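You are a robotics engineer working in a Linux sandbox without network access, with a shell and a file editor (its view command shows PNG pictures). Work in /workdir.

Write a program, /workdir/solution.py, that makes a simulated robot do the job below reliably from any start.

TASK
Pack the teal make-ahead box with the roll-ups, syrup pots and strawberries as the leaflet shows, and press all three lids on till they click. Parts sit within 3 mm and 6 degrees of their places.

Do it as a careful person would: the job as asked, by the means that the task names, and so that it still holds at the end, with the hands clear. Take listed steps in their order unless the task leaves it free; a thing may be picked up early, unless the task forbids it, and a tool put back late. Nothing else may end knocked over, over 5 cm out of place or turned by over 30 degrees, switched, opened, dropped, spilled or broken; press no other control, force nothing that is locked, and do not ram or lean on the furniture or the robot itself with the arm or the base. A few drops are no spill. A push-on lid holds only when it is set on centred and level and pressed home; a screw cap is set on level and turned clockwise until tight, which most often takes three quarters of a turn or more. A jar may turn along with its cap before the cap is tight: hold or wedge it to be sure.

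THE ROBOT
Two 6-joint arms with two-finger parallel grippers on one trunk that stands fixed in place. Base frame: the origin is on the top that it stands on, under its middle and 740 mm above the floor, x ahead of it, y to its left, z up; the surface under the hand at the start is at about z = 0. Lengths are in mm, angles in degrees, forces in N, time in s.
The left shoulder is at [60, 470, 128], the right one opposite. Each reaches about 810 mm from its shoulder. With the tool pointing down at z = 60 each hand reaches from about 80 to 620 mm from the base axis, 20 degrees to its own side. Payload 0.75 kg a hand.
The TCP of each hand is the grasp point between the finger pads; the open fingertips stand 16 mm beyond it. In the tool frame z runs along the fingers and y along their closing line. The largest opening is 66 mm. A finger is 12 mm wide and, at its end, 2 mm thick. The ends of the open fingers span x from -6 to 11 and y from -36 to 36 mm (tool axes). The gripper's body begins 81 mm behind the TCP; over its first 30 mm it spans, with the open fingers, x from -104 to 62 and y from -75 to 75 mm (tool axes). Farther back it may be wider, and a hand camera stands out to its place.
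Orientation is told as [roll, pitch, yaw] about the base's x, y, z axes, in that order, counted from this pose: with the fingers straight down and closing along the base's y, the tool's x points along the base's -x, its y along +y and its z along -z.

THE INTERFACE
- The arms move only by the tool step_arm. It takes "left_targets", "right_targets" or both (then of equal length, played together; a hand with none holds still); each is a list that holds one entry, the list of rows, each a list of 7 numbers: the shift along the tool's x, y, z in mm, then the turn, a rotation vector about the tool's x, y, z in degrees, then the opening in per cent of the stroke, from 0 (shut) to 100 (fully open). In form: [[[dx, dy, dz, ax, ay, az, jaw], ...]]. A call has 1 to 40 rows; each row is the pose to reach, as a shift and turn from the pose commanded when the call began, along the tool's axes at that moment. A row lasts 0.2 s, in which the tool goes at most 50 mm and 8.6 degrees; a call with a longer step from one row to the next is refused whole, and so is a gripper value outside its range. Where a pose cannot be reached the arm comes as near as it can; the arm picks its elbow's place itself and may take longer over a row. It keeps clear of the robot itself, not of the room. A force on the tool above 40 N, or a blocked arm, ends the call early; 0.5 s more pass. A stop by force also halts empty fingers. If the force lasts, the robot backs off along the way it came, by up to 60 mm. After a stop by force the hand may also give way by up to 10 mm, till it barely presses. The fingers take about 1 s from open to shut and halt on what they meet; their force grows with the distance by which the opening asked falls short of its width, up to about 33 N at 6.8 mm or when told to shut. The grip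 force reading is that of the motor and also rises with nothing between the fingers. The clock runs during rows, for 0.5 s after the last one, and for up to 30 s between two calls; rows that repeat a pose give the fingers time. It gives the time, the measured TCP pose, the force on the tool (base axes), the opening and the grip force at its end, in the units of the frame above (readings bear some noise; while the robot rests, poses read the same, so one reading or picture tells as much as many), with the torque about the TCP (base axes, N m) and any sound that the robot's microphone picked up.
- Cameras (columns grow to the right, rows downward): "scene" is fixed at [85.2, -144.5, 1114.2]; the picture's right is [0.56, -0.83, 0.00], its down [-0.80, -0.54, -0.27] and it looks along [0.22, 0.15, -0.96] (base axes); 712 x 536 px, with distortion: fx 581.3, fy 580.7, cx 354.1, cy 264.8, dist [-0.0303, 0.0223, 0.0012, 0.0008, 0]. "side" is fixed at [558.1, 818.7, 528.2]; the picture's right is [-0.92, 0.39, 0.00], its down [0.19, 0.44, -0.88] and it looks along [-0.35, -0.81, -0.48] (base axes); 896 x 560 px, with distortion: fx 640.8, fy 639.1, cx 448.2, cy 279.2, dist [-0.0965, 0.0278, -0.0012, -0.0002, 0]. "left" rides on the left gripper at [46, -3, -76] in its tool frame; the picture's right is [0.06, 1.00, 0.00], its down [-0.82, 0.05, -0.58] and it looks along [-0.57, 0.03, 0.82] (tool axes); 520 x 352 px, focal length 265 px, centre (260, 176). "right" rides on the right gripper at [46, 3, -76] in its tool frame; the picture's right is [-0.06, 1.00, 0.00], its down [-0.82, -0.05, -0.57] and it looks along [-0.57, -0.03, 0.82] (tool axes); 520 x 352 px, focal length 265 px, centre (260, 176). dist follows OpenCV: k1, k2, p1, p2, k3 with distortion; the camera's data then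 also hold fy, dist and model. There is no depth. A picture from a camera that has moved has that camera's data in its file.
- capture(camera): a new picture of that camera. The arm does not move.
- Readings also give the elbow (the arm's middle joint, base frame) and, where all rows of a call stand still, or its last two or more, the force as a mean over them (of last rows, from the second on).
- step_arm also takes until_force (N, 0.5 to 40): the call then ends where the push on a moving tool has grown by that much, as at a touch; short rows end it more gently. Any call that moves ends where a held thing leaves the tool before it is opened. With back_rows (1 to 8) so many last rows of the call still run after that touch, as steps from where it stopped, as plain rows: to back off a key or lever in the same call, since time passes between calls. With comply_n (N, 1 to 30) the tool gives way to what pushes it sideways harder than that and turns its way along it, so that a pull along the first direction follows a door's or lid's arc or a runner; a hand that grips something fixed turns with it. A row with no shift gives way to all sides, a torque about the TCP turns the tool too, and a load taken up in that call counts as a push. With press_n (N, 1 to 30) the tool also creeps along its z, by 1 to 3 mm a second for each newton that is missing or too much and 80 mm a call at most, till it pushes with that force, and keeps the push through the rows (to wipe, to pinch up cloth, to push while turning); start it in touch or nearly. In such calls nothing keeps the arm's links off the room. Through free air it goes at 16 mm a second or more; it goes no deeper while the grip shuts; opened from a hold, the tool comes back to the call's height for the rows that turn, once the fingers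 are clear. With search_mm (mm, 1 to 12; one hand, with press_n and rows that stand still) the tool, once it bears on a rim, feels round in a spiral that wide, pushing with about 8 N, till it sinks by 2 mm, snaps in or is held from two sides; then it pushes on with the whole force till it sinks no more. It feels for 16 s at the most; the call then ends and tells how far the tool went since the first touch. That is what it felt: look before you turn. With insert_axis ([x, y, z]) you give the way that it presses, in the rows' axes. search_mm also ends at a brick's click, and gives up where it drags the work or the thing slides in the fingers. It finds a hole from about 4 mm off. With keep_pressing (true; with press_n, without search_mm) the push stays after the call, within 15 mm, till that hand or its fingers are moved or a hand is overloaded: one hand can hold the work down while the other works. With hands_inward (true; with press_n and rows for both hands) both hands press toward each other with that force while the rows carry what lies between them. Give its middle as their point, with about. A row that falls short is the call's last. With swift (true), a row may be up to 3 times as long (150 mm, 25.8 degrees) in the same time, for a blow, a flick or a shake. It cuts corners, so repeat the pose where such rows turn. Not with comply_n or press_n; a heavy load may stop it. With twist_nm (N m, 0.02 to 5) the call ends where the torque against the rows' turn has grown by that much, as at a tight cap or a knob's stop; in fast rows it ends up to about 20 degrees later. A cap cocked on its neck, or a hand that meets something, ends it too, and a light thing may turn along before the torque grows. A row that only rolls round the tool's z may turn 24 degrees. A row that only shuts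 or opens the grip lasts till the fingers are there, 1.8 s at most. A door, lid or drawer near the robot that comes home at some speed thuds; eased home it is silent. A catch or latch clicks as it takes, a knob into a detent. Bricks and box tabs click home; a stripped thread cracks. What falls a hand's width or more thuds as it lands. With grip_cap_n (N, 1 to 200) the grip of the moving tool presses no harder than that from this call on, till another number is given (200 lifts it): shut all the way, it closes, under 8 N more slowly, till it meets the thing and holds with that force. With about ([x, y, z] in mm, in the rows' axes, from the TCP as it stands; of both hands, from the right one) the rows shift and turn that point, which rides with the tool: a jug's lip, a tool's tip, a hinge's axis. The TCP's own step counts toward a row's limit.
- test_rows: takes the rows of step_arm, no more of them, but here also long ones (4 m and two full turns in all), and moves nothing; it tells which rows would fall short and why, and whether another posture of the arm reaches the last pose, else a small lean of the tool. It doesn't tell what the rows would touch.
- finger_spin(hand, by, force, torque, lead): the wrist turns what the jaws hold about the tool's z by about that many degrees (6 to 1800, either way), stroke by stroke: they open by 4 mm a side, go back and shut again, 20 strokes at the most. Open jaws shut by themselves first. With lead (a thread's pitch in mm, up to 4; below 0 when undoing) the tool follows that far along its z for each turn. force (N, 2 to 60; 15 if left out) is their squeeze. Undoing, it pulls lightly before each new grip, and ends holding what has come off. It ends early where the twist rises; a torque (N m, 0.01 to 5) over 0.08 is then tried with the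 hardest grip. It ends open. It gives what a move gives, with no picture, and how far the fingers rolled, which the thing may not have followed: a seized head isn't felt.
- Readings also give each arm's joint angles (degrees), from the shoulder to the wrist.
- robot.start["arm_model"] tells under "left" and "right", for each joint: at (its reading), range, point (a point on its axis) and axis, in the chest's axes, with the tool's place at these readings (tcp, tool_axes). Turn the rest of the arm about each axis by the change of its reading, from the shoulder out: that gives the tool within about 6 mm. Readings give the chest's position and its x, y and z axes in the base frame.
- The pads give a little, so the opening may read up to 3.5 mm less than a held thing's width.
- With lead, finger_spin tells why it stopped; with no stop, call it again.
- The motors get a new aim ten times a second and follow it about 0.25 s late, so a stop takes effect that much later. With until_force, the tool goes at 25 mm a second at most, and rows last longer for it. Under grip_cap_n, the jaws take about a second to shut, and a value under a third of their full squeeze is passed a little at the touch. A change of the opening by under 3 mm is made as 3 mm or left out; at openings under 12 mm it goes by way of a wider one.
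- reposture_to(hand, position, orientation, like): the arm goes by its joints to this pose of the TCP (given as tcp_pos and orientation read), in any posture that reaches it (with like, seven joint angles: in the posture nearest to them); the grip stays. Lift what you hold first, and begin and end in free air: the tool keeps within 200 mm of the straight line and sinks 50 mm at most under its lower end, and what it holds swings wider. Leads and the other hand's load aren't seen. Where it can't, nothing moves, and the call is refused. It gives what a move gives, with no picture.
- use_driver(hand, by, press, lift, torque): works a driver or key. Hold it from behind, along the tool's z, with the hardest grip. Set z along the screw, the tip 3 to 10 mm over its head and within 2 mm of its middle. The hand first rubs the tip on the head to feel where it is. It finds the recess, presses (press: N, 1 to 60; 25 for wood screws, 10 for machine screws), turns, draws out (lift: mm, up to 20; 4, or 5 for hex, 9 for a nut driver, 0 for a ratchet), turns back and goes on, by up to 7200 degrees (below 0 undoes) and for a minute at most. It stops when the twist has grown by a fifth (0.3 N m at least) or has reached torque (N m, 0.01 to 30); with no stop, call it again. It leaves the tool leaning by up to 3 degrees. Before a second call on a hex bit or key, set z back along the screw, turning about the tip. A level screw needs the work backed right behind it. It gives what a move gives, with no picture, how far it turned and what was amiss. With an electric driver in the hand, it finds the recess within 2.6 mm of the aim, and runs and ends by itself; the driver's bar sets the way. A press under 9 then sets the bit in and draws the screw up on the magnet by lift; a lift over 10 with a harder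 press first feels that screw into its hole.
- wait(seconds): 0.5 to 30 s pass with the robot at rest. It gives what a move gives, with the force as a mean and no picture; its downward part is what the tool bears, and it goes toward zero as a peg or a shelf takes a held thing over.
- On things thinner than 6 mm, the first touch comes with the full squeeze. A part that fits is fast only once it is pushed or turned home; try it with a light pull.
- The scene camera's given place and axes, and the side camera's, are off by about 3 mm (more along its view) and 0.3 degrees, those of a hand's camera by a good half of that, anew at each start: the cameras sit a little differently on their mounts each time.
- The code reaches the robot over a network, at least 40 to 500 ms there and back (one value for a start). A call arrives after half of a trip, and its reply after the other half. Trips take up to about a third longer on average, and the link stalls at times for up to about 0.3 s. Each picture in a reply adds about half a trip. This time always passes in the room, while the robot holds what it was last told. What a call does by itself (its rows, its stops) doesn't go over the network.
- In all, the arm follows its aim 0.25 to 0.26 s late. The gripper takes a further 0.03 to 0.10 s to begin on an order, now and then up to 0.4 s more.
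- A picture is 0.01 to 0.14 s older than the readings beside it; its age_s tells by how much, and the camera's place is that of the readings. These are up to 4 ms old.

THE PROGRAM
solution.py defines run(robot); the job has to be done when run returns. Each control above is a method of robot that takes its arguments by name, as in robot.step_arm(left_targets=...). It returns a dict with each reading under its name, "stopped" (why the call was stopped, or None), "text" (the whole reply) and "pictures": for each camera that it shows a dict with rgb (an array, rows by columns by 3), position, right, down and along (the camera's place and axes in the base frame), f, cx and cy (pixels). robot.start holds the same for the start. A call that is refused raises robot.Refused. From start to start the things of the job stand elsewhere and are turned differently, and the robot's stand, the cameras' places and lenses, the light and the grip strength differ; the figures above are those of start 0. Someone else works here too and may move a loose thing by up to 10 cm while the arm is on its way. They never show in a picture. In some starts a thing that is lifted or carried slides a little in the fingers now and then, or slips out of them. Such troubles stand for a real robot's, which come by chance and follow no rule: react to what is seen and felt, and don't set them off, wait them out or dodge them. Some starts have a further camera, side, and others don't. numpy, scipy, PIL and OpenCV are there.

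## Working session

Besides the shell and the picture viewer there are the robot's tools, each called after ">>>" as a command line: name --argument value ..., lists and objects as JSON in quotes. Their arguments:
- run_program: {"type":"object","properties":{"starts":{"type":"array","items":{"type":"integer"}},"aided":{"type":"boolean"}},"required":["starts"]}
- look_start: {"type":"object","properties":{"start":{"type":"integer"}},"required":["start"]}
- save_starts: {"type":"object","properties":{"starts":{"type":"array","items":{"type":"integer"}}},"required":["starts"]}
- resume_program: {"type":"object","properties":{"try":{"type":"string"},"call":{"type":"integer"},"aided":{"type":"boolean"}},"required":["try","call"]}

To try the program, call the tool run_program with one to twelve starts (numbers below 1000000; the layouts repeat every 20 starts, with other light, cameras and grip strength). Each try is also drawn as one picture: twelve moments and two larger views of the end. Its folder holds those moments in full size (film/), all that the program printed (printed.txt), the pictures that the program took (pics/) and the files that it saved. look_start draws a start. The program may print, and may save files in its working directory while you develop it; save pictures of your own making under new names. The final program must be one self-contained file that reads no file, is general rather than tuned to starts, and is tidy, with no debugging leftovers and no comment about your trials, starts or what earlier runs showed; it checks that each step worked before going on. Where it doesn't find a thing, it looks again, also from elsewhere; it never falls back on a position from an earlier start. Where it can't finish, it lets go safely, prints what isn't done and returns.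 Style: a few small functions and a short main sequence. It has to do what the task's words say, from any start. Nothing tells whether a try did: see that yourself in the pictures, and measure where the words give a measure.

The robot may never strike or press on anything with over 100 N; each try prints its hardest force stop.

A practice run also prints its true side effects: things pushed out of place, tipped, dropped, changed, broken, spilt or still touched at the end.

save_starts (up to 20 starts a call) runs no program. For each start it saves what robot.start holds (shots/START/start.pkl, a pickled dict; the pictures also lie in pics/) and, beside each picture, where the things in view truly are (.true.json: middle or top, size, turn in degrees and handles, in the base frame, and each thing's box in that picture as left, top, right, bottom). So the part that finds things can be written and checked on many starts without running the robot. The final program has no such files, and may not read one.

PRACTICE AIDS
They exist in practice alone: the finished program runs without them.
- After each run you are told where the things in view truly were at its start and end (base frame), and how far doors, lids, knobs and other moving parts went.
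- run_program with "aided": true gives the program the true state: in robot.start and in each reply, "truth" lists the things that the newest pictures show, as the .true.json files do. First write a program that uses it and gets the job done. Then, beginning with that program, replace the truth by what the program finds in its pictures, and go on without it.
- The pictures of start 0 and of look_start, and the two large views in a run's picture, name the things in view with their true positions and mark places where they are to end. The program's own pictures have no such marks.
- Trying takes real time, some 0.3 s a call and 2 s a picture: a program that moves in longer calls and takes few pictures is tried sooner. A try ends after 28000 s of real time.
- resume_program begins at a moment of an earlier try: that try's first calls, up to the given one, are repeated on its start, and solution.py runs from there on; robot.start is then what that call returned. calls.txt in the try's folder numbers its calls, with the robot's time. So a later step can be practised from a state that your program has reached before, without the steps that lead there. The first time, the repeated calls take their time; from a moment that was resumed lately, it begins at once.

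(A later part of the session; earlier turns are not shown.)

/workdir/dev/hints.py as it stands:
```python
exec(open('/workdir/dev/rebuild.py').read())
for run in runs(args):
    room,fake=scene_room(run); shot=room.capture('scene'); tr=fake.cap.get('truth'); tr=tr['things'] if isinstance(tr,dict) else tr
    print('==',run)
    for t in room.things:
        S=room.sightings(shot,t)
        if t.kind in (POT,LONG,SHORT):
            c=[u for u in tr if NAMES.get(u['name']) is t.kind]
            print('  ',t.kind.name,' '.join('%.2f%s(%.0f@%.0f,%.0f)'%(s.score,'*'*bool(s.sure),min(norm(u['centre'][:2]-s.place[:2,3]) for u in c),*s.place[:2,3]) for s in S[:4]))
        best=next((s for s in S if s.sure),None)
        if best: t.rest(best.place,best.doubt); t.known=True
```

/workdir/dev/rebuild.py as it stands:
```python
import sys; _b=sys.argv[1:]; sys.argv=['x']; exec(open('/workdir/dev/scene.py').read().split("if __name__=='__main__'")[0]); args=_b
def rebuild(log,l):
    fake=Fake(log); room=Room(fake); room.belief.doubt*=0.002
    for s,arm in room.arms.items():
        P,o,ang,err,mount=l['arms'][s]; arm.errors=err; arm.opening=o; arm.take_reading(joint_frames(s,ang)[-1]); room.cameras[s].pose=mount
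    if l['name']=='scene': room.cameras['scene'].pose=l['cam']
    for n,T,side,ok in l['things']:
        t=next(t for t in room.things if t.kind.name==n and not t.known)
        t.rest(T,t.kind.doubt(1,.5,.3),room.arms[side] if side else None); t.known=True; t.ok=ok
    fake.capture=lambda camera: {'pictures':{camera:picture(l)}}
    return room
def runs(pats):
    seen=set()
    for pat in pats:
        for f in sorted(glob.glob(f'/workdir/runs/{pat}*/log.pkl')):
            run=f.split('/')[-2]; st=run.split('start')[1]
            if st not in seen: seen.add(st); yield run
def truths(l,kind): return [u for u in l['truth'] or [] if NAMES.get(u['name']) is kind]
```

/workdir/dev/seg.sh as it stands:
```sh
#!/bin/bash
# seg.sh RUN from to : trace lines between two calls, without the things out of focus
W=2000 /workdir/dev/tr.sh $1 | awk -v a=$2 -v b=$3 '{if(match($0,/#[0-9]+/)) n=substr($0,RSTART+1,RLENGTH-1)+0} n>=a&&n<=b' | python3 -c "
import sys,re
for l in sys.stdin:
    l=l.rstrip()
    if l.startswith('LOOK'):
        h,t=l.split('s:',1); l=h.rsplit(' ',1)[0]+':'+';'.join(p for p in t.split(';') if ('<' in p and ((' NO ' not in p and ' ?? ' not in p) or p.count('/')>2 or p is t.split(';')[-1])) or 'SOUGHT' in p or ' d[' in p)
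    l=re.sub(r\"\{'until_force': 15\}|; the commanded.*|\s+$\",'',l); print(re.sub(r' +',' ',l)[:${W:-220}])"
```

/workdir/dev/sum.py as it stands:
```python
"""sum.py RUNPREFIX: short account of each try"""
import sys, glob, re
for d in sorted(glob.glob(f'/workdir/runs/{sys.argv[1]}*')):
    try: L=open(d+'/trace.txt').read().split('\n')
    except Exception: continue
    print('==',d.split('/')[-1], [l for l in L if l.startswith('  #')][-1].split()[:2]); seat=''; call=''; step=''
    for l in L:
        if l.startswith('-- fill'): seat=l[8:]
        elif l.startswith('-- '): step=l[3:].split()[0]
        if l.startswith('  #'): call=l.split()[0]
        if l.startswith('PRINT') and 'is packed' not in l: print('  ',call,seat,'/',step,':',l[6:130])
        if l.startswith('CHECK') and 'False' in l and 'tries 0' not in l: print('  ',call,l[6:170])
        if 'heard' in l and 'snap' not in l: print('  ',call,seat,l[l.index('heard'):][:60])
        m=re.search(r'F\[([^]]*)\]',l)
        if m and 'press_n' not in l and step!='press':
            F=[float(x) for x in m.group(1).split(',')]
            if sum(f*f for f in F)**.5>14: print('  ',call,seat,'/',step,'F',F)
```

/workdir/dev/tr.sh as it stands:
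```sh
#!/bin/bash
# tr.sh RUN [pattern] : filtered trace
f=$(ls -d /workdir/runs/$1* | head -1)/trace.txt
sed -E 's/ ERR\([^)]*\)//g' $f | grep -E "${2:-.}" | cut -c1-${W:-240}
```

>>> run_program --starts '[41,43,53,50,46,54,55,56,57,52]' --aided true

```text
start 41: the program ran to its end; ended at 1132 s after 654 calls; force stops 0; side effects: none; picture: runs/029_start41/film.png
truly, at the start (base frame, mm): make-ahead box middle [362.0, -19.0, 28.0], turned -93.0 degrees; long divider middle [130.0, -268.0, 23.0], turned -130.0 degrees; short divider middle [243.0, -225.0, 27.0], turned -90.0 degrees; roll-up rack middle [410.0, 380.0, 24.0], turned -90.0 degrees; french toast roll-up middle [484.0, 225.0, 22.0], turned -90.0 degrees; french toast roll-up middle [428.0, 225.0, 22.0], turned -90.0 degrees; french toast roll-up middle [372.0, 225.0, 22.0], turned -90.0 degrees; french toast roll-up middle [316.0, 225.0, 22.0], turned -90.0 degrees; syrup pot middle [240.0, 425.0, 21.0], turned 82.0 degrees; garnish strawberry middle [253.0, 260.0, 21.0], turned -90.0 degrees; syrup pot middle [260.0, 335.0, 21.0], turned -90.0 degrees; garnish strawberry middle [253.0, 185.0, 21.0], turned -90.0 degrees; syrup pot lid middle [245.0, -345.0, 9.0], turned -90.0 degrees; syrup pot lid middle [261.0, -447.0, 9.0], turned 12.0 degrees; make-ahead box lid middle [415.0, -315.0, 18.0], turned -90.0 degrees; roll-up tray middle [365.0, 295.0, 9.0], turned -90.0 degrees
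truly, at the end (base frame, mm): make-ahead box middle [184.0, 5.0, 28.0], turned -89.0 degrees; long divider middle [184.0, -2.0, 27.0], turned -179.0 degrees; short divider middle [184.0, -54.0, 27.0], turned -90.0 degrees; roll-up rack middle [183.0, 59.0, 24.0], turned -89.0 degrees; french toast roll-up middle [208.0, 59.0, 21.0], turned -89.0 degrees; french toast roll-up middle [156.0, 58.0, 21.0], turned -90.0 degrees; french toast roll-up middle [246.0, 57.0, 21.0], turned -89.0 degrees; french toast roll-up middle [119.0, 58.0, 21.0], turned -89.0 degrees; syrup pot middle [138.0, -77.0, 21.0], turned 22.0 degrees; garnish strawberry middle [138.0, -32.0, 20.0], turned 1.0 degrees; syrup pot middle [232.0, -78.0, 21.0], turned -121.0 degrees; garnish strawberry middle [230.0, -32.0, 20.0], turned 2.0 degrees; syrup pot lid middle [233.0, -77.0, 36.0], turned -30.0 degrees; syrup pot lid middle [138.0, -77.0, 36.0], turned 43.0 degrees; make-ahead box lid middle [184.0, 5.0, 62.0], turned -89.0 degrees; box lid tray middle [365.0, -315.0, 8.0], turned -90.0 degrees
Setback: the short divider does not go in
Setback: stopped in row 4 (right hand): the force on the tool changed by as much as was asked; the commanded pose now lies on the row's line, as far along as the tool got
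Setback: stopped in row 4 (right hand): the force on the tool changed by as much as was asked; the commanded pose now lies on the row's line, as far along as the tool got
Setback: stopped in row 4 (right hand): the force on the tool changed by as much as was asked; the commanded pose now lies on the row's line, as far along as the tool got
Setback: stopped in row 4 (right hand): the force on the tool changed by as much as was asked; the commanded pose now lies on the row's line, as far along as the tool got
Setback: the box lid is not where it was
The box is packed and its three lids have clicked.

start 43: the program ran to its end; ended at 241 s after 97 calls; force stops 1, the hardest at 40 N; side effects: none; picture: runs/029_start43/film.png
truly, at the start (base frame, mm): make-ahead box middle [363.0, -5.0, 28.0], turned -92.0 degrees; long divider middle [283.0, -260.0, 27.0], turned -90.0 degrees; short divider middle [243.0, -225.0, 27.0], turned -90.0 degrees; roll-up rack middle [410.0, 380.0, 24.0], turned -90.0 degrees; french toast roll-up middle [484.0, 225.0, 22.0], turned -90.0 degrees; french toast roll-up middle [428.0, 225.0, 22.0], turned -90.0 degrees; french toast roll-up middle [372.0, 225.0, 22.0], turned -90.0 degrees; french toast roll-up middle [316.0, 225.0, 22.0], turned -90.0 degrees; syrup pot middle [239.0, 432.0, 21.0], turned -100.0 degrees; garnish strawberry middle [253.0, 260.0, 21.0], turned -90.0 degrees; syrup pot middle [260.0, 335.0, 21.0], turned -90.0 degrees; garnish strawberry middle [253.0, 185.0, 21.0], turned -90.0 degrees; syrup pot lid middle [139.0, -303.0, 5.0], turned 36.0 degrees; syrup pot lid middle [255.0, -425.0, 9.0], turned -90.0 degrees; make-ahead box lid middle [415.0, -315.0, 18.0], turned -90.0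 degrees; roll-up tray middle [365.0, 295.0, 9.0], turned -90.0 degrees
truly, at the end (base frame, mm): make-ahead box middle [363.0, -5.0, 28.0], turned -92.0 degrees; long divider middle [283.0, -260.0, 27.0], turned -90.0 degrees; short divider middle [243.0, -225.0, 27.0], turned -90.0 degrees; roll-up rack middle [410.0, 380.0, 24.0], turned -90.0 degrees; french toast roll-up middle [484.0, 225.0, 22.0], turned -90.0 degrees; french toast roll-up middle [428.0, 225.0, 22.0], turned -90.0 degrees; french toast roll-up middle [372.0, 225.0, 22.0], turned -90.0 degrees; french toast roll-up middle [316.0, 225.0, 22.0], turned -90.0 degrees; syrup pot middle [239.0, 432.0, 21.0], turned -100.0 degrees; garnish strawberry middle [253.0, 260.0, 21.0], turned -90.0 degrees; syrup pot middle [260.0, 335.0, 21.0], turned -90.0 degrees; garnish strawberry middle [253.0, 185.0, 21.0], turned -90.0 degrees; syrup pot lid middle [139.0, -303.0, 5.0], turned 36.0 degrees; syrup pot lid middle [255.0, -425.0, 9.0], turned -90.0 degrees; make-ahead box lid middle [415.0, -315.0, 18.0], turned -90.0 degrees; box lid tray middle [365.0, -315.0, 8.0], turned -90.0 degrees
Stopped: the syrup pot is nowhere to be seen
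Not done: box, long divider, short divider, rack, roll-up, roll-up, roll-up, roll-up, syrup pot, syrup pot, pot lid, pot lid, strawberry, strawberry, box lid

start 53: the program ran to its end; ended at 1034 s after 573 calls; force stops 0; side effects: none; picture: runs/029_start53/film.png
truly, at the start (base frame, mm): make-ahead box middle [271.0, -3.0, 28.0], turned 164.0 degrees; long divider middle [283.0, -260.0, 27.0], turned -90.0 degrees; short divider middle [243.0, -225.0, 27.0], turned -90.0 degrees; roll-up rack middle [410.0, 380.0, 24.0], turned -90.0 degrees; french toast roll-up middle [484.0, 225.0, 22.0], turned -90.0 degrees; french toast roll-up middle [428.0, 225.0, 22.0], turned -90.0 degrees; french toast roll-up middle [372.0, 225.0, 22.0], turned -90.0 degrees; french toast roll-up middle [316.0, 225.0, 22.0], turned -90.0 degrees; syrup pot middle [260.0, 410.0, 21.0], turned -90.0 degrees; garnish strawberry middle [253.0, 260.0, 21.0], turned -90.0 degrees; syrup pot middle [260.0, 335.0, 21.0], turned -90.0 degrees; garnish strawberry middle [253.0, 185.0, 21.0], turned -90.0 degrees; syrup pot lid middle [99.0, -278.0, 5.0], turned -92.0 degrees; syrup pot lid middle [267.0, -443.0, 9.0], turned -103.0 degrees; make-ahead box lid middle [415.0, -315.0, 18.0], turned -90.0 degrees; make-ahead box leaflet middle [630.0, -10.0, 133.0], turned -90.0 degrees
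truly, at the end (base frame, mm): make-ahead box middle [193.0, 2.0, 28.0], turned -90.0 degrees; long divider middle [193.0, -6.0, 27.0], turned 180.0 degrees; short divider middle [194.0, -58.0, 27.0], turned -90.0 degrees; roll-up rack middle [192.0, 55.0, 24.0], turned -90.0 degrees; french toast roll-up middle [217.0, 55.0, 21.0], turned -90.0 degrees; french toast roll-up middle [165.0, 55.0, 21.0], turned -90.0 degrees; french toast roll-up middle [257.0, 55.0, 21.0], turned -90.0 degrees; french toast roll-up middle [127.0, 56.0, 21.0], turned -90.0 degrees; syrup pot middle [145.0, -81.0, 21.0], turned -149.0 degrees; garnish strawberry middle [146.0, -35.0, 20.0], turned 0.0 degrees; syrup pot middle [239.0, -81.0, 21.0], turned -121.0 degrees; garnish strawberry middle [240.0, -34.0, 20.0], turned -1.0 degrees; syrup pot lid middle [239.0, -81.0, 36.0], turned -62.0 degrees; syrup pot lid middle [145.0, -81.0, 36.0], turned -59.0 degrees; make-ahead box lid middle [193.0, 2.0, 62.0], turned -90.0 degrees; box lid tray middle [365.0, -315.0, 8.0], turned -90.0 degrees
The box is packed and its three lids have clicked.

start 50: the program ran to its end; ended at 1163 s after 591 calls; force stops 0; side effects: none; picture: runs/029_start50/film.png
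truly, at the start (base frame, mm): make-ahead box middle [344.0, 45.0, 28.0], turned -88.0 degrees; long divider middle [283.0, -210.0, 27.0], turned -90.0 degrees; short divider middle [243.0, -175.0, 27.0], turned -90.0 degrees; roll-up rack middle [410.0, 430.0, 24.0], turned -90.0 degrees; french toast roll-up middle [484.0, 275.0, 22.0], turned -90.0 degrees; french toast roll-up middle [428.0, 275.0, 22.0], turned -90.0 degrees; french toast roll-up middle [372.0, 275.0, 22.0], turned -90.0 degrees; french toast roll-up middle [316.0, 275.0, 22.0], turned -90.0 degrees; syrup pot middle [260.0, 460.0, 21.0], turned -90.0 degrees; garnish strawberry middle [253.0, 310.0, 21.0], turned -90.0 degrees; syrup pot middle [260.0, 385.0, 21.0], turned -90.0 degrees; garnish strawberry middle [253.0, 235.0, 21.0], turned -90.0 degrees; syrup pot lid middle [68.0, -238.0, 5.0], turned 120.0 degrees; syrup pot lid middle [249.0, -389.0, 9.0], turned 156.0 degrees; make-ahead box lid middle [415.0, -265.0, 18.0], turned -90.0 degrees; box lid tray middle [365.0, -265.0, 8.0], turned -90.0 degrees
truly, at the end (base frame, mm): make-ahead box middle [200.0, 27.0, 28.0], turned -90.0 degrees; long divider middle [201.0, 18.0, 27.0], turned 0.0 degrees; short divider middle [200.0, -34.0, 27.0], turned -91.0 degrees; roll-up rack middle [200.0, 80.0, 24.0], turned -90.0 degrees; french toast roll-up middle [225.0, 80.0, 21.0], turned -90.0 degrees; french toast roll-up middle [173.0, 81.0, 21.0], turned -90.0 degrees; french toast roll-up middle [263.0, 80.0, 21.0], turned -90.0 degrees; french toast roll-up middle [136.0, 79.0, 21.0], turned -90.0 degrees; syrup pot middle [153.0, -55.0, 21.0], turned -166.0 degrees; garnish strawberry middle [155.0, -10.0, 20.0], turned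 1.0 degrees; syrup pot middle [247.0, -56.0, 21.0], turned -135.0 degrees; garnish strawberry middle [246.0, -11.0, 20.0], turned 0.0 degrees; syrup pot lid middle [247.0, -57.0, 36.0], turned 135.0 degrees; syrup pot lid middle [153.0, -55.0, 35.0], turned -145.0 degrees; make-ahead box lid middle [200.0, 27.0, 63.0], turned -90.0 degrees; roll-up tray middle [365.0, 345.0, 9.0], turned -90.0 degrees
Setback: the strawberry is not where it was
The box is packed and its three lids have clicked.

start 46: the program ran to its end; ended at 852 s after 558 calls; force stops 0; side effects: none; picture: runs/029_start46/film.png
truly, at the start (base frame, mm): make-ahead box middle [367.0, -14.0, 28.0], turned -90.0 degrees; long divider middle [113.0, -264.0, 23.0], turned -69.0 degrees; short divider middle [243.0, -225.0, 27.0], turned -90.0 degrees; roll-up rack middle [391.0, 386.0, 24.0], turned -86.0 degrees; french toast roll-up middle [475.0, 236.0, 22.0], turned -86.0 degrees; french toast roll-up middle [419.0, 232.0, 22.0], turned -86.0 degrees; french toast roll-up middle [363.0, 229.0, 22.0], turned -86.0 degrees; french toast roll-up middle [307.0, 225.0, 22.0], turned -86.0 degrees; syrup pot middle [240.0, 407.0, 21.0], turned -86.0 degrees; garnish strawberry middle [242.0, 256.0, 21.0], turned -86.0 degrees; syrup pot middle [264.0, 330.0, 21.0], turned -148.0 degrees; garnish strawberry middle [247.0, 182.0, 21.0], turned -86.0 degrees; syrup pot lid middle [245.0, -345.0, 9.0], turned -90.0 degrees; syrup pot lid middle [272.0, -441.0, 9.0], turned -143.0 degrees; make-ahead box lid middle [415.0, -315.0, 18.0], turned -90.0 degrees; roll-up tray middle [352.0, 298.0, 9.0], turned -86.0 degrees
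truly, at the end (base frame, mm): make-ahead box middle [192.0, 8.0, 28.0], turned -89.0 degrees; long divider middle [192.0, 0.0, 27.0], turned -179.0 degrees; short divider middle [193.0, -52.0, 27.0], turned -89.0 degrees; roll-up rack middle [191.0, 64.0, 24.0], turned -89.0 degrees; french toast roll-up middle [217.0, 63.0, 21.0], turned -89.0 degrees; french toast roll-up middle [165.0, 64.0, 21.0], turned -89.0 degrees; french toast roll-up middle [255.0, 65.0, 21.0], turned -89.0 degrees; french toast roll-up middle [128.0, 63.0, 21.0], turned -89.0 degrees; syrup pot middle [147.0, -75.0, 21.0], turned -146.0 degrees; garnish strawberry middle [147.0, -29.0, 20.0], turned 1.0 degrees; syrup pot middle [240.0, -74.0, 21.0], turned -178.0 degrees; garnish strawberry middle [240.0, -27.0, 20.0], turned 0.0 degrees; syrup pot lid middle [240.0, -74.0, 36.0], turned -45.0 degrees; syrup pot lid middle [147.0, -75.0, 36.0], turned -100.0 degrees; make-ahead box lid middle [192.0, 8.0, 63.0], turned -89.0 degrees; box lid tray middle [365.0, -315.0, 8.0], turned -90.0 degrees
Setback: the pot lid is not where it was
The box is packed and its three lids have clicked.

start 54: the program ran to its end; ended at 1043 s after 577 calls; force stops 0; side effects: none; picture: runs/029_start54/film.png
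truly, at the start (base frame, mm): make-ahead box middle [345.0, 90.0, 28.0], turned -90.0 degrees; long divider middle [283.0, -160.0, 27.0], turned -90.0 degrees; short divider middle [243.0, -125.0, 27.0], turned -90.0 degrees; roll-up rack middle [410.0, 480.0, 24.0], turned -90.0 degrees; french toast roll-up middle [484.0, 325.0, 22.0], turned -90.0 degrees; french toast roll-up middle [428.0, 325.0, 22.0], turned -90.0 degrees; french toast roll-up middle [372.0, 325.0, 22.0], turned -90.0 degrees; french toast roll-up middle [316.0, 325.0, 22.0], turned -90.0 degrees; syrup pot middle [260.0, 510.0, 21.0], turned -90.0 degrees; garnish strawberry middle [253.0, 360.0, 21.0], turned -90.0 degrees; syrup pot middle [260.0, 435.0, 21.0], turned -90.0 degrees; garnish strawberry middle [253.0, 285.0, 21.0], turned -90.0 degrees; syrup pot lid middle [74.0, -246.0, 5.0], turned 179.0 degrees; syrup pot lid middle [255.0, -325.0, 9.0], turned -90.0 degrees; make-ahead box lid middle [415.0, -215.0, 18.0], turned -90.0 degrees; box lid tray middle [365.0, -215.0, 8.0], turned -90.0 degrees
truly, at the end (base frame, mm): make-ahead box middle [195.0, 73.0, 28.0], turned -89.0 degrees; long divider middle [195.0, 65.0, 27.0], turned -179.0 degrees; short divider middle [196.0, 12.0, 27.0], turned -89.0 degrees; roll-up rack middle [193.0, 128.0, 24.0], turned -89.0 degrees; french toast roll-up middle [218.0, 128.0, 21.0], turned -89.0 degrees; french toast roll-up middle [167.0, 126.0, 21.0], turned -89.0 degrees; french toast roll-up middle [257.0, 129.0, 21.0], turned -89.0 degrees; french toast roll-up middle [128.0, 128.0, 21.0], turned -89.0 degrees; syrup pot middle [150.0, -9.0, 21.0], turned -168.0 degrees; garnish strawberry middle [150.0, 36.0, 20.0], turned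 1.0 degrees; syrup pot middle [244.0, -8.0, 21.0], turned -149.0 degrees; garnish strawberry middle [242.0, 38.0, 20.0], turned -1.0 degrees; syrup pot lid middle [244.0, -8.0, 35.0], turned 180.0 degrees; syrup pot lid middle [150.0, -9.0, 36.0], turned -45.0 degrees; make-ahead box lid middle [195.0, 73.0, 62.0], turned -89.0 degrees; roll-up tray middle [365.0, 395.0, 9.0], turned -90.0 degrees
Setback: the syrup pot is not where it was
The box is packed and its three lids have clicked.

start 55: the program ran to its end; ended at 1022 s after 618 calls; force stops 0; side effects: none; picture: runs/029_start55/film.png
truly, at the start (base frame, mm): make-ahead box middle [336.0, -10.0, 28.0], turned -84.0 degrees; long divider middle [283.0, -260.0, 27.0], turned -90.0 degrees; short divider middle [243.0, -225.0, 27.0], turned -90.0 degrees; roll-up rack middle [410.0, 380.0, 24.0], turned -90.0 degrees; french toast roll-up middle [484.0, 225.0, 22.0], turned -90.0 degrees; french toast roll-up middle [428.0, 225.0, 22.0], turned -90.0 degrees; french toast roll-up middle [372.0, 225.0, 22.0], turned -90.0 degrees; french toast roll-up middle [316.0, 225.0, 22.0], turned -90.0 degrees; syrup pot middle [254.0, 420.0, 21.0], turned -49.0 degrees; garnish strawberry middle [253.0, 260.0, 21.0], turned -90.0 degrees; syrup pot middle [260.0, 335.0, 21.0], turned -90.0 degrees; garnish strawberry middle [253.0, 185.0, 21.0], turned -90.0 degrees; syrup pot lid middle [132.0, -354.0, 5.0], turned 161.0 degrees; syrup pot lid middle [255.0, -425.0, 9.0], turned -90.0 degrees; make-ahead box lid middle [415.0, -315.0, 18.0], turned -90.0 degrees; roll-up tray middle [365.0, 295.0, 9.0], turned -90.0 degrees
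truly, at the end (base frame, mm): make-ahead box middle [189.0, 4.0, 28.0], turned -89.0 degrees; long divider middle [189.0, -5.0, 27.0], turned -178.0 degrees; short divider middle [190.0, -56.0, 27.0], turned -88.0 degrees; roll-up rack middle [187.0, 59.0, 24.0], turned -89.0 degrees; french toast roll-up middle [212.0, 59.0, 21.0], turned -89.0 degrees; french toast roll-up middle [160.0, 58.0, 21.0], turned -89.0 degrees; french toast roll-up middle [251.0, 61.0, 21.0], turned -89.0 degrees; french toast roll-up middle [122.0, 57.0, 21.0], turned -89.0 degrees; syrup pot middle [145.0, -80.0, 21.0], turned -122.0 degrees; garnish strawberry middle [144.0, -35.0, 20.0], turned 2.0 degrees; syrup pot middle [238.0, -77.0, 21.0], turned -119.0 degrees; garnish strawberry middle [236.0, -32.0, 20.0], turned 1.0 degrees; syrup pot lid middle [238.0, -77.0, 35.0], turned -138.0 degrees; syrup pot lid middle [145.0, -79.0, 36.0], turned -29.0 degrees; make-ahead box lid middle [189.0, 4.0, 62.0], turned -89.0 degrees; box lid tray middle [365.0, -315.0, 8.0], turned -90.0 degrees
Setback: stopped in row 6 (left hand): the held thing left the tool; the commanded pose is now the measured one
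The box is packed and its three lids have clicked.

start 56: the program ran to its end; ended at 967 s after 551 calls; force stops 0; side effects: none; picture: runs/029_start56/film.png
truly, at the start (base frame, mm): make-ahead box middle [338.0, 88.0, 28.0], turned -96.0 degrees; long divider middle [283.0, -160.0, 27.0], turned -90.0 degrees; short divider middle [243.0, -125.0, 27.0], turned -90.0 degrees; roll-up rack middle [410.0, 480.0, 24.0], turned -90.0 degrees; french toast roll-up middle [484.0, 325.0, 22.0], turned -90.0 degrees; french toast roll-up middle [428.0, 325.0, 22.0], turned -90.0 degrees; french toast roll-up middle [372.0, 325.0, 22.0], turned -90.0 degrees; french toast roll-up middle [316.0, 325.0, 22.0], turned -90.0 degrees; syrup pot middle [281.0, 517.0, 21.0], turned -117.0 degrees; garnish strawberry middle [253.0, 360.0, 21.0], turned -90.0 degrees; syrup pot middle [260.0, 435.0, 21.0], turned -90.0 degrees; garnish strawberry middle [253.0, 285.0, 21.0], turned -90.0 degrees; syrup pot lid middle [75.0, -299.0, 5.0], turned -66.0 degrees; syrup pot lid middle [247.0, -334.0, 9.0], turned -33.0 degrees; make-ahead box lid middle [415.0, -215.0, 18.0], turned -90.0 degrees; roll-up tray middle [365.0, 395.0, 9.0], turned -90.0 degrees
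truly, at the end (base frame, mm): make-ahead box middle [197.0, 83.0, 28.0], turned -89.0 degrees; long divider middle [197.0, 75.0, 27.0], turned -179.0 degrees; short divider middle [197.0, 22.0, 27.0], turned -89.0 degrees; roll-up rack middle [196.0, 138.0, 24.0], turned -90.0 degrees; french toast roll-up middle [221.0, 137.0, 21.0], turned -90.0 degrees; french toast roll-up middle [169.0, 138.0, 21.0], turned -90.0 degrees; french toast roll-up middle [261.0, 138.0, 21.0], turned -90.0 degrees; french toast roll-up middle [132.0, 136.0, 21.0], turned -89.0 degrees; syrup pot middle [151.0, 0.0, 21.0], turned 155.0 degrees; garnish strawberry middle [151.0, 46.0, 20.0], turned 2.0 degrees; syrup pot middle [245.0, 2.0, 21.0], turned -147.0 degrees; garnish strawberry middle [244.0, 48.0, 20.0], turned 0.0 degrees; syrup pot lid middle [151.0, 0.0, 35.0], turned -109.0 degrees; syrup pot lid middle [245.0, 2.0, 35.0], turned 28.0 degrees; make-ahead box lid middle [197.0, 83.0, 62.0], turned -89.0 degrees; roll-up tray middle [365.0, 395.0, 9.0], turned -90.0 degrees
The box is packed and its three lids have clicked.

start 57: the program ran to its end; ended at 974 s after 581 calls; force stops 0; side effects: none; picture: runs/029_start57/film.png
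truly, at the start (base frame, mm): make-ahead box middle [348.0, -4.0, 28.0], turned -1.0 degrees; long divider middle [205.0, -293.0, 23.0], turned 92.0 degrees; short divider middle [243.0, -225.0, 27.0], turned -90.0 degrees; roll-up rack middle [410.0, 380.0, 24.0], turned -90.0 degrees; french toast roll-up middle [484.0, 225.0, 22.0], turned -90.0 degrees; french toast roll-up middle [428.0, 225.0, 22.0], turned -90.0 degrees; french toast roll-up middle [372.0, 225.0, 22.0], turned -90.0 degrees; french toast roll-up middle [316.0, 225.0, 22.0], turned -90.0 degrees; syrup pot middle [260.0, 410.0, 21.0], turned -90.0 degrees; garnish strawberry middle [253.0, 260.0, 21.0], turned -90.0 degrees; syrup pot middle [260.0, 335.0, 21.0], turned -90.0 degrees; garnish strawberry middle [253.0, 185.0, 21.0], turned -90.0 degrees; syrup pot lid middle [100.0, -339.0, 5.0], turned -159.0 degrees; syrup pot lid middle [255.0, -425.0, 9.0], turned -90.0 degrees; make-ahead box lid middle [415.0, -315.0, 18.0], turned -90.0 degrees; make-ahead box leaflet middle [630.0, -10.0, 133.0], turned -90.0 degrees
truly, at the end (base frame, mm): make-ahead box middle [191.0, 6.0, 28.0], turned -89.0 degrees; long divider middle [192.0, -2.0, 27.0], turned 1.0 degrees; short divider middle [193.0, -54.0, 27.0], turned -89.0 degrees; roll-up rack middle [190.0, 60.0, 24.0], turned -89.0 degrees; french toast roll-up middle [216.0, 59.0, 21.0], turned -89.0 degrees; french toast roll-up middle [164.0, 58.0, 21.0], turned -89.0 degrees; french toast roll-up middle [254.0, 61.0, 21.0], turned -89.0 degrees; french toast roll-up middle [127.0, 57.0, 21.0], turned -89.0 degrees; syrup pot middle [146.0, -78.0, 21.0], turned -153.0 degrees; garnish strawberry middle [146.0, -33.0, 20.0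], turned 2.0 degrees; syrup pot middle [241.0, -77.0, 21.0], turned -120.0 degrees; garnish strawberry middle [239.0, -32.0, 20.0], turned 1.0 degrees; syrup pot lid middle [241.0, -77.0, 36.0], turned -113.0 degrees; syrup pot lid middle [146.0, -78.0, 35.0], turned -29.0 degrees; make-ahead box lid middle [191.0, 6.0, 62.0], turned -89.0 degrees; box lid tray middle [367.0, -315.0, 8.0], turned -90.0 degrees
Setback: the rack is not where it was
The box is packed and its three lids have clicked.

start 52: the program ran to its end; ended at 888 s after 553 calls; force stops 0; side effects: none; picture: runs/029_start52/film.png
truly, at the start (base frame, mm): make-ahead box middle [266.0, -33.0, 28.0], turned -7.0 degrees; long divider middle [283.0, -260.0, 27.0], turned -90.0 degrees; short divider middle [243.0, -225.0, 27.0], turned -90.0 degrees; roll-up rack middle [410.0, 380.0, 24.0], turned -90.0 degrees; french toast roll-up middle [484.0, 225.0, 22.0], turned -90.0 degrees; french toast roll-up middle [428.0, 225.0, 22.0], turned -90.0 degrees; french toast roll-up middle [372.0, 225.0, 22.0], turned -90.0 degrees; french toast roll-up middle [316.0, 225.0, 22.0], turned -90.0 degrees; syrup pot middle [260.0, 410.0, 21.0], turned -90.0 degrees; garnish strawberry middle [253.0, 260.0, 21.0], turned -90.0 degrees; syrup pot middle [260.0, 335.0, 21.0], turned -90.0 degrees; garnish strawberry middle [253.0, 185.0, 21.0], turned -90.0 degrees; syrup pot lid middle [135.0, -312.0, 5.0], turned -47.0 degrees; syrup pot lid middle [255.0, -425.0, 9.0], turned -90.0 degrees; make-ahead box lid middle [415.0, -315.0, 18.0], turned -90.0 degrees; roll-up tray middle [365.0, 295.0, 9.0], turned -90.0 degrees
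truly, at the end (base frame, mm): make-ahead box middle [190.0, 7.0, 28.0], turned -90.0 degrees; long divider middle [190.0, -1.0, 27.0], turned -180.0 degrees; short divider middle [191.0, -53.0, 27.0], turned -90.0 degrees; roll-up rack middle [189.0, 62.0, 24.0], turned -90.0 degrees; french toast roll-up middle [214.0, 61.0, 21.0], turned -90.0 degrees; french toast roll-up middle [162.0, 61.0, 21.0], turned -90.0 degrees; french toast roll-up middle [253.0, 62.0, 21.0], turned -89.0 degrees; french toast roll-up middle [125.0, 61.0, 21.0], turned -89.0 degrees; syrup pot middle [144.0, -75.0, 21.0], turned -149.0 degrees; garnish strawberry middle [145.0, -29.0, 20.0], turned 1.0 degrees; syrup pot middle [237.0, -76.0, 21.0], turned -120.0 degrees; garnish strawberry middle [237.0, -29.0, 20.0], turned -1.0 degrees; syrup pot lid middle [238.0, -76.0, 36.0], turned -1.0 degrees; syrup pot lid middle [144.0, -75.0, 36.0], turned -30.0 degrees; make-ahead box lid middle [190.0, 7.0, 62.0], turned -90.0 degrees; box lid tray middle [365.0, -315.0, 8.0], turned -90.0 degrees
Setback: the box lid is not where it was
The box is packed and its three lids have clicked.
```

```bash
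cd /workdir && python3 dev/sum.py 029; python3 dev/score.py 029; W=260 dev/seg.sh 029_start43 0 100 | grep -v "^ #.*miss \[ *-\?[0-2]\.[0-9]* *-\?[0-2]\.[0-9]* *-\?[0-2]\.[0-9]* *\]"
```

```text
== 029_start41 ['#654', 't=1132']
   #135 short divider / carry F [-2.8, -8.2, 15.5]
   #136 short divider / carry F [-3.1, -8.9, 14.8]
   #139 short divider / carry F [-1.5, -11.4, 12.8]
   #142 short divider / carry F [-1.1, -8.4, 12.3]
   #145 short divider / carry : Setback: the short divider does not go in
   #279 rack False offset [2.05 0.83 0.2 ] tries 1 rel [ -1.3   1.7   0.5  -0.    0.3 179.8] TRUE in box (-55.0 1.0 4.0 | 0.0 tilt 0.0) 0
   #285 rack False offset [1.84 0.97 0.22] tries 1 rel [ -1.4   1.4   0.6  -0.    0.4 179.8] TRUE in box (-55.0 1.0 4.0 | 0.0 tilt 0.0) 0
   #444 pot lid / grasp : Setback: stopped in row 4 (right hand): the force on the tool changed by as much as was asked; the commanded pose now lies o
   #448 pot lid False offset [267.26 -26.23   0.09] tries 1 rel [ 145.9 -223.9  -26.3   -0.    -0.1   30. ] TRUE in box (350.0 62.0 3.8 | 0.0 tilt 0.0) 0
   #485 pot lid / grasp : Setback: stopped in row 4 (right hand): the force on the tool changed by as much as was asked; the commanded pose now lies o
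   #489 pot lid False offset [390.17 -26.31   0.02] tries 1 rel [382.7 -76.2 -26.3  -0.   -0.   60. ] TRUE in box (452.0 78.0 3.8 | 102.0 tilt 0.0) 0
   #494 pot lid / grasp : Setback: stopped in row 4 (right hand): the force on the tool changed by as much as was asked; the commanded pose now lies o
   #498 pot lid False offset [390.14 -26.31   0.02] tries 2 rel [382.6 -76.2 -26.3  -0.   -0.   60. ] TRUE in box (452.0 78.0 3.8 | 102.0 tilt 0.0) 0
   #503 pot lid / grasp : Setback: stopped in row 4 (right hand): the force on the tool changed by as much as was asked; the commanded pose now lies o
   #507 pot lid False offset [390.11 -26.34   0.  ] tries 3 rel [382.6 -76.1 -26.3   0.    0.   60. ] TRUE in box (452.0 78.0 3.8 | 102.0 tilt 0.0) 0
   #566 roll-up False offset [ 2.53 -0.03  1.27] tries 1 rel [-2.4 -2.2 -0.9 -0.1  1.  -0.8] TRUE in box (-51.0 62.0 21.0 | 0.0 tilt 0.0) 13
   #607 box lid / approach : Setback: the box lid is not where it was
== 029_start43 ['#97', 't=241']
   #94  /  : Stopped: the syrup pot is nowhere to be seen
   #97  /  : Not done: box, long divider, short divider, rack, roll-up, roll-up, roll-up, roll-up, syrup pot, syrup pot, pot lid, pot lid
== 029_start46 ['#558', 't=852']
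   #414 pot lid / grasp : Setback: the pot lid is not where it was
   #423 pot lid False offset [321.28 -26.65   0.  ] tries 1 rel [316.3 -56.5 -26.7  -0.    0.   60.3] TRUE in box (384.0 61.0 3.8 | -55.0 tilt 0.0) 0
== 029_start50 ['#591', 't=1163']
   #207 roll-up False offset [2.93 1.14 0.24] tries 1 rel [ 2.8  2.5  1.  -0.  -0.2  0.1] TRUE in box (-56.0 -66.0 21.0 | 0.0 tilt 0.0) 10
   #220 rack False offset [3.22 0.77 0.43] tries 1 rel [  -2.3   -2.5    0.5    0.2   -0.1 -179.6] TRUE in box (-55.0 -2.0 4.0 | 0.0 tilt 0.0) 0
   #224 rack False offset [2.49 0.98 0.43] tries 1 rel [  -1.9   -1.9    0.7    0.2   -0.2 -179.6] TRUE in box (-55.0 -2.0 4.0 | 0.0 tilt 0.0) 0
   #516 strawberry / approach : Setback: the strawberry is not where it was
== 029_start52 ['#553', 't=888']
   #506 box lid / grasp : Setback: the box lid is not where it was
   #515 box lid False offset [365.07 -44.96   0.28] tries 1 rel [296.3 213.2 -45.   -0.1  -0.  179.7] TRUE in box (294.0 214.0 4.5 | 0.0 tilt 0.0) 0
== 029_start53 ['#573', 't=1034']
   #187 rack False offset [1.81 0.44 0.39] tries 1 rel [ -0.4  -1.6   0.2  -0.3  -0.1 179.7] TRUE in box (-55.0 -2.0 4.0 | 0.0 tilt 0.0) 0
== 029_start54 ['#577', 't=1043']
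   #179 rack False offset [1.45 0.8  0.2 ] tries 1 rel [ -0.3  -1.3   0.5   0.1  -0.3 179.9] TRUE in box (-55.0 -1.0 4.0 | 0.0 tilt 0.0) 0
   #364 syrup pot / approach : Setback: the syrup pot is not where it was
== 029_start55 ['#618', 't=1022']
   #198 rack False offset [1.47 1.17 0.36] tries 1 rel [  -0.2    1.3    0.6    0.1   -0.6 -179.9] TRUE in box (-55.0 0.0 4.0 | 0.0 tilt 0.0) 0
   #386 syrup pot / grasp : Setback: stopped in row 6 (left hand): the held thing left the tool; the commanded pose is now the measured one
   #412 syrup pot False offset [520.5    0.15   0.04] tries 1 rel [-507.8  114.3    0.1    0.    -0.    90. ] TRUE in box (-425.0 66.0 4.5 | 44.0 tilt 0.0) 0
== 029_start56 ['#551', 't=967']
== 029_start57 ['#581', 't=974']
   #140 rack / approach : Setback: the rack is not where it was
   #184 rack False offset [1.67 0.64 0.57] tries 1 rel [  0.8   1.4   0.1   0.5   0.2 179.5] TRUE in box (-54.0 2.0 4.0 | -1.0 tilt 0.0) 0
029_start41  divid: 1.3 divid: 2.5 rack: 1.4 roll-: 1.5 1.5 3.1! 1.1 pot: 1.4 0.6 lid: 0.6 2.4 straw: 1.4 1.2 lid: 0.0
029_start43  divid: 258.6/-88°! divid: 197.5! rack: 334.1! roll-: 186.6! 178.3! 178.0! 174.5! pot: 524.1! 425.1! lid: 277.6! 343.1! straw: 306.4/-88°! 233.5/-88°! lid: 314.3!
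029_start46  divid: 1.0 divid: 1.5 rack: 2.0 roll-: 0.6 2.5 1.9 2.4 pot: 1.4 0.8 lid: 0.8 1.4 straw: 1.5 1.0 lid: 0.0
029_start50  divid: 1.0 divid: 0.5 rack: 1.0 roll-: 1.5 0.9 1.5 2.0 pot: 1.5 0.5 lid: 0.5 1.5 straw: 2.0 1.6 lid: 1.0
029_start52  divid: 1.0 divid: 1.1 rack: 1.0 roll-: 2.1 1.9 1.5 1.3 pot: 1.1 0.5 lid: 1.1 1.1 straw: 2.0 0.2 lid: 1.0
029_start53  divid: 2.0 divid: 1.5 rack: 1.4 roll-: 2.3 1.9 1.0 2.1 pot: 1.8 1.1 lid: 1.1 1.8 straw: 0.8 1.3 lid: 0.0
029_start54  divid: 0.2 divid: 0.5 rack: 1.5 roll-: 2.2 2.0 2.4 2.2 pot: 1.4 1.8 lid: 1.8 2.4 straw: 1.5 0.6 lid: 1.0
029_start55  divid: 1.0 divid: 1.5 rack: 1.5 roll-: 2.7 2.0 2.2 2.2 pot: 2.0 1.8 lid: 1.8 2.0 straw: 1.9 1.2 lid: 1.0
029_start56  divid: 2.0 divid: 1.8 rack: 1.0 roll-: 1.3 1.8 1.2 1.5 pot: 2.4 1.7 lid: 2.4 1.7 straw: 1.7 1.2 lid: 1.4
029_start57  divid: 1.3 divid: 1.8 rack: 0.1 roll-: 0.5 1.1 0.2 2.2 pot: 1.4 0.6 lid: 1.6 1.4 straw: 1.9 2.1 lid: 2.2
LOOK 1 #5 scene: SOUGHT tray (366.4 -315.6 0.0 | 90.0 tilt 0.0); SOUGHT tray (367.1 296.1 0.0 | 89.9 tilt 0.0); SOUGHT box (375.2 -3.3 0.0 | -92.5 tilt 0.0); SOUGHT box lid (415.5 -313.8 4.3 | 90.0 tilt 0.0); SOUGHT rack (412.0 380.0 4.3 | 90.0 tilt 0.0); SOUG
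LOOK 2 #7 left: CAL <True 0.80/0.70/2 0.81/0.70/1 0.80/0.70/2>
LOOK 3 #9 left: CAL <True 0.74/0.64/2 0.76/0.68/0 0.74/0.64/2>
LOOK 4 #11 left: CAL <True 0.88/0.75/14 0.88/0.74/1 0.88/0.75/14>
LOOK 5 #13 left: CAL <True 0.72/0.64/15 0.82/0.70/1 0.72/0.64/15>
LOOK 6 #15 left: rack d[ 4.2 -4.7 0. -0. 0. 0.7]; roll-up d[ 1.9 -5.5 1.1 -0. 0. 0.8]; roll-up d[ 1.3 -5.6 1.3 0. -0. 0.8]; roll-up d[ 0. -3.9 1.9 -0. -0. 0.8]; roll-up d[ 0.4 -4.5 1.7 -0. -0. 0.3]; strawberry d[-0.8 4.1 -0. 0. 0. 4.4]; strawberry d[ 0.2 4.3 -
 #17 t=53 r (395.8 -125.2 191.5 | -83.9 tilt 19.1) o65.9 F[-2.4, -2.5, -0.5] g0.1 miss [5.3 0.4 1.9]
LOOK 7 #18 right: CAL <True 0.92/0.90/5 0.92/0.90/2 0.92/0.90/5>
LOOK 8 #20 right: CAL <False 0.93/0.80/4 0.96/0.87/1 0.96/0.87/1>
LOOK 9 #22 right: CAL <True 0.91/0.86/3 0.92/0.86/0 0.91/0.86/3>
 #23 t=62 r (246.4 -41.1 191.1 | -163.6 tilt 19.1) o65.9 F[-0.3, -2.9, -1.1] g0.0 miss [-4.2 0.5 1.6]
LOOK 10 #24 right: CAL <False 0.72/0.69/11 0.77/0.75/1 0.77/0.75/1>
LOOK 11 #26 right: CAL <True 0.92/0.89/7 0.92/0.89/0 0.92/0.89/7>
LOOK 12 #28 right: CAL <False 0.92/0.78/2 0.95/0.86/0 0.95/0.86/0>
LOOK 13 #30 right: CAL <True 0.97/0.87/1 0.97/0.88/0 0.97/0.87/1>
 #31 t=77 r (255.2 -39.3 187.5 | -163.8 tilt 19.1) o65.9 F[-1.0, -3.6, -1.6] g0.0 miss [ 3.8 0.4 -2. ]
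LOOK 14 #32 right: CAL <False 0.64/0.67/11 0.74/0.74/1 0.74/0.74/1>
LOOK 15 #34 right: CAL <True 0.92/0.89/5 0.92/0.89/0 0.92/0.89/5>
LOOK 16 #36 right: CAL <False 0.90/0.77/1 0.96/0.87/1 0.96/0.87/1>
LOOK 17 #38 right: CAL <True 0.97/0.88/1 0.97/0.88/0 0.97/0.88/1>
LOOK 18 #40 right: CAL <False 0.72/0.68/6 0.79/0.76/1 0.79/0.76/1>
 #41 t=96 r (278.1 -358.6 211.3 | -152.0 tilt 6.8) o65.9 F[0.9, 2.1, -0.1] g0.0 miss [-1.9 -1.1 3.4]
LOOK 19 #42 right: box lid d[ 1. -8.8 0. -0. -0. 0.2]; long divider d[ 0.1 -5.3 0. 0. -0. 0.4]; short divider d[-0. -4.6 0. 0. -0. 0.2]
LOOK 20 #45 right: pot lid d[ 0.7 -2.8 -0. -0. 0. 0. ]; pot lid <0.99/0.99/0 1.00/1.00/0> d[ 1.8 -3.2 0. 0. -0. -0. ]
LOOK 21 #50 right: SOUGHT syrup pot MISSING
LOOK 22 #52 left: roll-up d[ 1.4 1.3 1.5 -0. 0. -0.6]; SOUGHT syrup pot MISSING
LOOK 23 #54 right: SOUGHT syrup pot MISSING
 #55 t=131 r (312.4 -186.2 220.1 | -131.3 tilt 7.1) o65.9 F[-1.3, -1.7, -1.7] g0.0 miss [-0.5 3.4 1.9]
LOOK 24 #56 right: SOUGHT syrup pot MISSING
LOOK 25 #58 left: roll-up d[ 1.3 0.8 1.4 0. -0. -0. ]; roll-up d[ 1.4 0.2 1.4 0. -0. 0.2]; SOUGHT syrup pot MISSING
LOOK 26 #60 right: SOUGHT syrup pot MISSING
LOOK 27 #62 left: SOUGHT syrup pot MISSING
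LOOK 28 #64 right: SOUGHT syrup pot MISSING
LOOK 29 #66 left: SOUGHT syrup pot (265.6 335.1 4.4 | 0.0 tilt 0.0)
LOOK 30 #68 left: SOUGHT syrup pot (265.8 337.8 4.4 | 0.0 tilt 0.0)
 #72 t=172 r (361.9 -206.2 211.5 | -138.2 tilt 7.5) o65.9 F[-1.8, 0.1, -0.9] g0.1 miss [1.8 1.6 3.3]
LOOK 31 #73 right: SOUGHT syrup pot MISSING
 #74 t=178 r (148.4 -624.2 209.9 | -145.5 tilt 9.2) o65.9 F[-0.2, 1.5, -0.7] g0.0 stopped in row 20 (right hand): the force on the tool passed its limit at 40 N (the readings are from after the stop)
LOOK 32 #75 right: SOUGHT syrup pot MISSING
 #76 t=183 l (414.7 111.6 209.1 | 134.9 tilt 6.9) o65.9 F[-2.0, 2.5, -1.3] g0.1 miss [-0.4 -3.3 1.5]
LOOK 33 #77 left: SOUGHT syrup pot MISSING
LOOK 34 #79 right: SOUGHT syrup pot MISSING
 #80 t=192 l (313.9 194.3 215.6 | 131.7 tilt 6.6) o65.9 F[1.9, -3.2, 1.4] g0.0 miss [ 1.8 3.6 -2.1]
LOOK 35 #81 left: SOUGHT syrup pot MISSING
LOOK 36 #83 right: SOUGHT syrup pot MISSING
LOOK 37 #85 left: SOUGHT syrup pot MISSING
 #86 t=205 r (285.9 -381.2 214.7 | -157.8 tilt 6.8) o65.9 F[2.0, 0.7, 0.3] g0.1 miss [ 1.3 0.4 -3.5]
LOOK 38 #87 right: SOUGHT syrup pot MISSING
LOOK 39 #89 left: syrup pot d[-0.3 -1.8 0.4 -0. -0. 0. ]; SOUGHT syrup pot MISSING
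LOOK 40 #91 right: SOUGHT syrup pot MISSING
LOOK 41 #93 left: SOUGHT syrup pot (244.2 433.4 4.4 | -0.0 tilt 0.0)
LOOK 42 #95 left: SOUGHT syrup pot MISSING
PRINT Stopped: the syrup pot is nowhere to be seen
PRINT Not done: box, long divider, short divider, rack, roll-up, roll-up, roll-up, roll-up, syrup pot, syrup pot, pot lid, pot lid, strawberry, strawberry, box lid
```

```bash
cd /workdir && python3 dev/lv.py 029_start43 1,6,30,32,39,41,42,37 3 1.0 raw; W=400 dev/seg.sh 029_start43 70 76; python3 dev/hints.py 029_start43 2>&1 | tail -15
```

```text
 #70 t=168 r (250.3 -492.1 251.5 | -130.1 tilt 0.3) o65.9 F[0.4, 0.2, -0.8] g0.1 miss [ 0.3 -2.1 1.5]
 #72 t=172 r (361.9 -206.2 211.5 | -138.2 tilt 7.5) o65.9 F[-1.8, 0.1, -0.9] g0.1 miss [1.8 1.6 3.3]
LOOK 31 #73 right: SOUGHT syrup pot MISSING
 #74 t=178 r (148.4 -624.2 209.9 | -145.5 tilt 9.2) o65.9 F[-0.2, 1.5, -0.7] g0.0 stopped in row 20 (right hand): the force on the tool passed its limit at 40 N (the readings are from after the stop)
LOOK 32 #75 right: SOUGHT syrup pot MISSING
 #76 t=183 l (414.7 111.6 209.1 | 134.9 tilt 6.9) o65.9 F[-2.0, 2.5, -1.3] g0.1 miss [-0.4 -3.3 1.5]
== 029_start43
   long divider 0.83*(2@284,-258) 0.25(64@244,-209) 0.18(392@369,123) 0.14(169@413,-151)
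   short divider 0.82*(2@244,-223) 0.26(220@450,-151) 0.15(361@355,118) 0.12(656@267,430)
   syrup pot 0.25(504@435,-137) 0.04(378@487,32) -0.03(481@488,-89) -0.03(929@291,-593)
   syrup pot 0.25(504@435,-137) 0.04(378@487,32) -0.03(481@488,-89) -0.03(929@291,-593)
```

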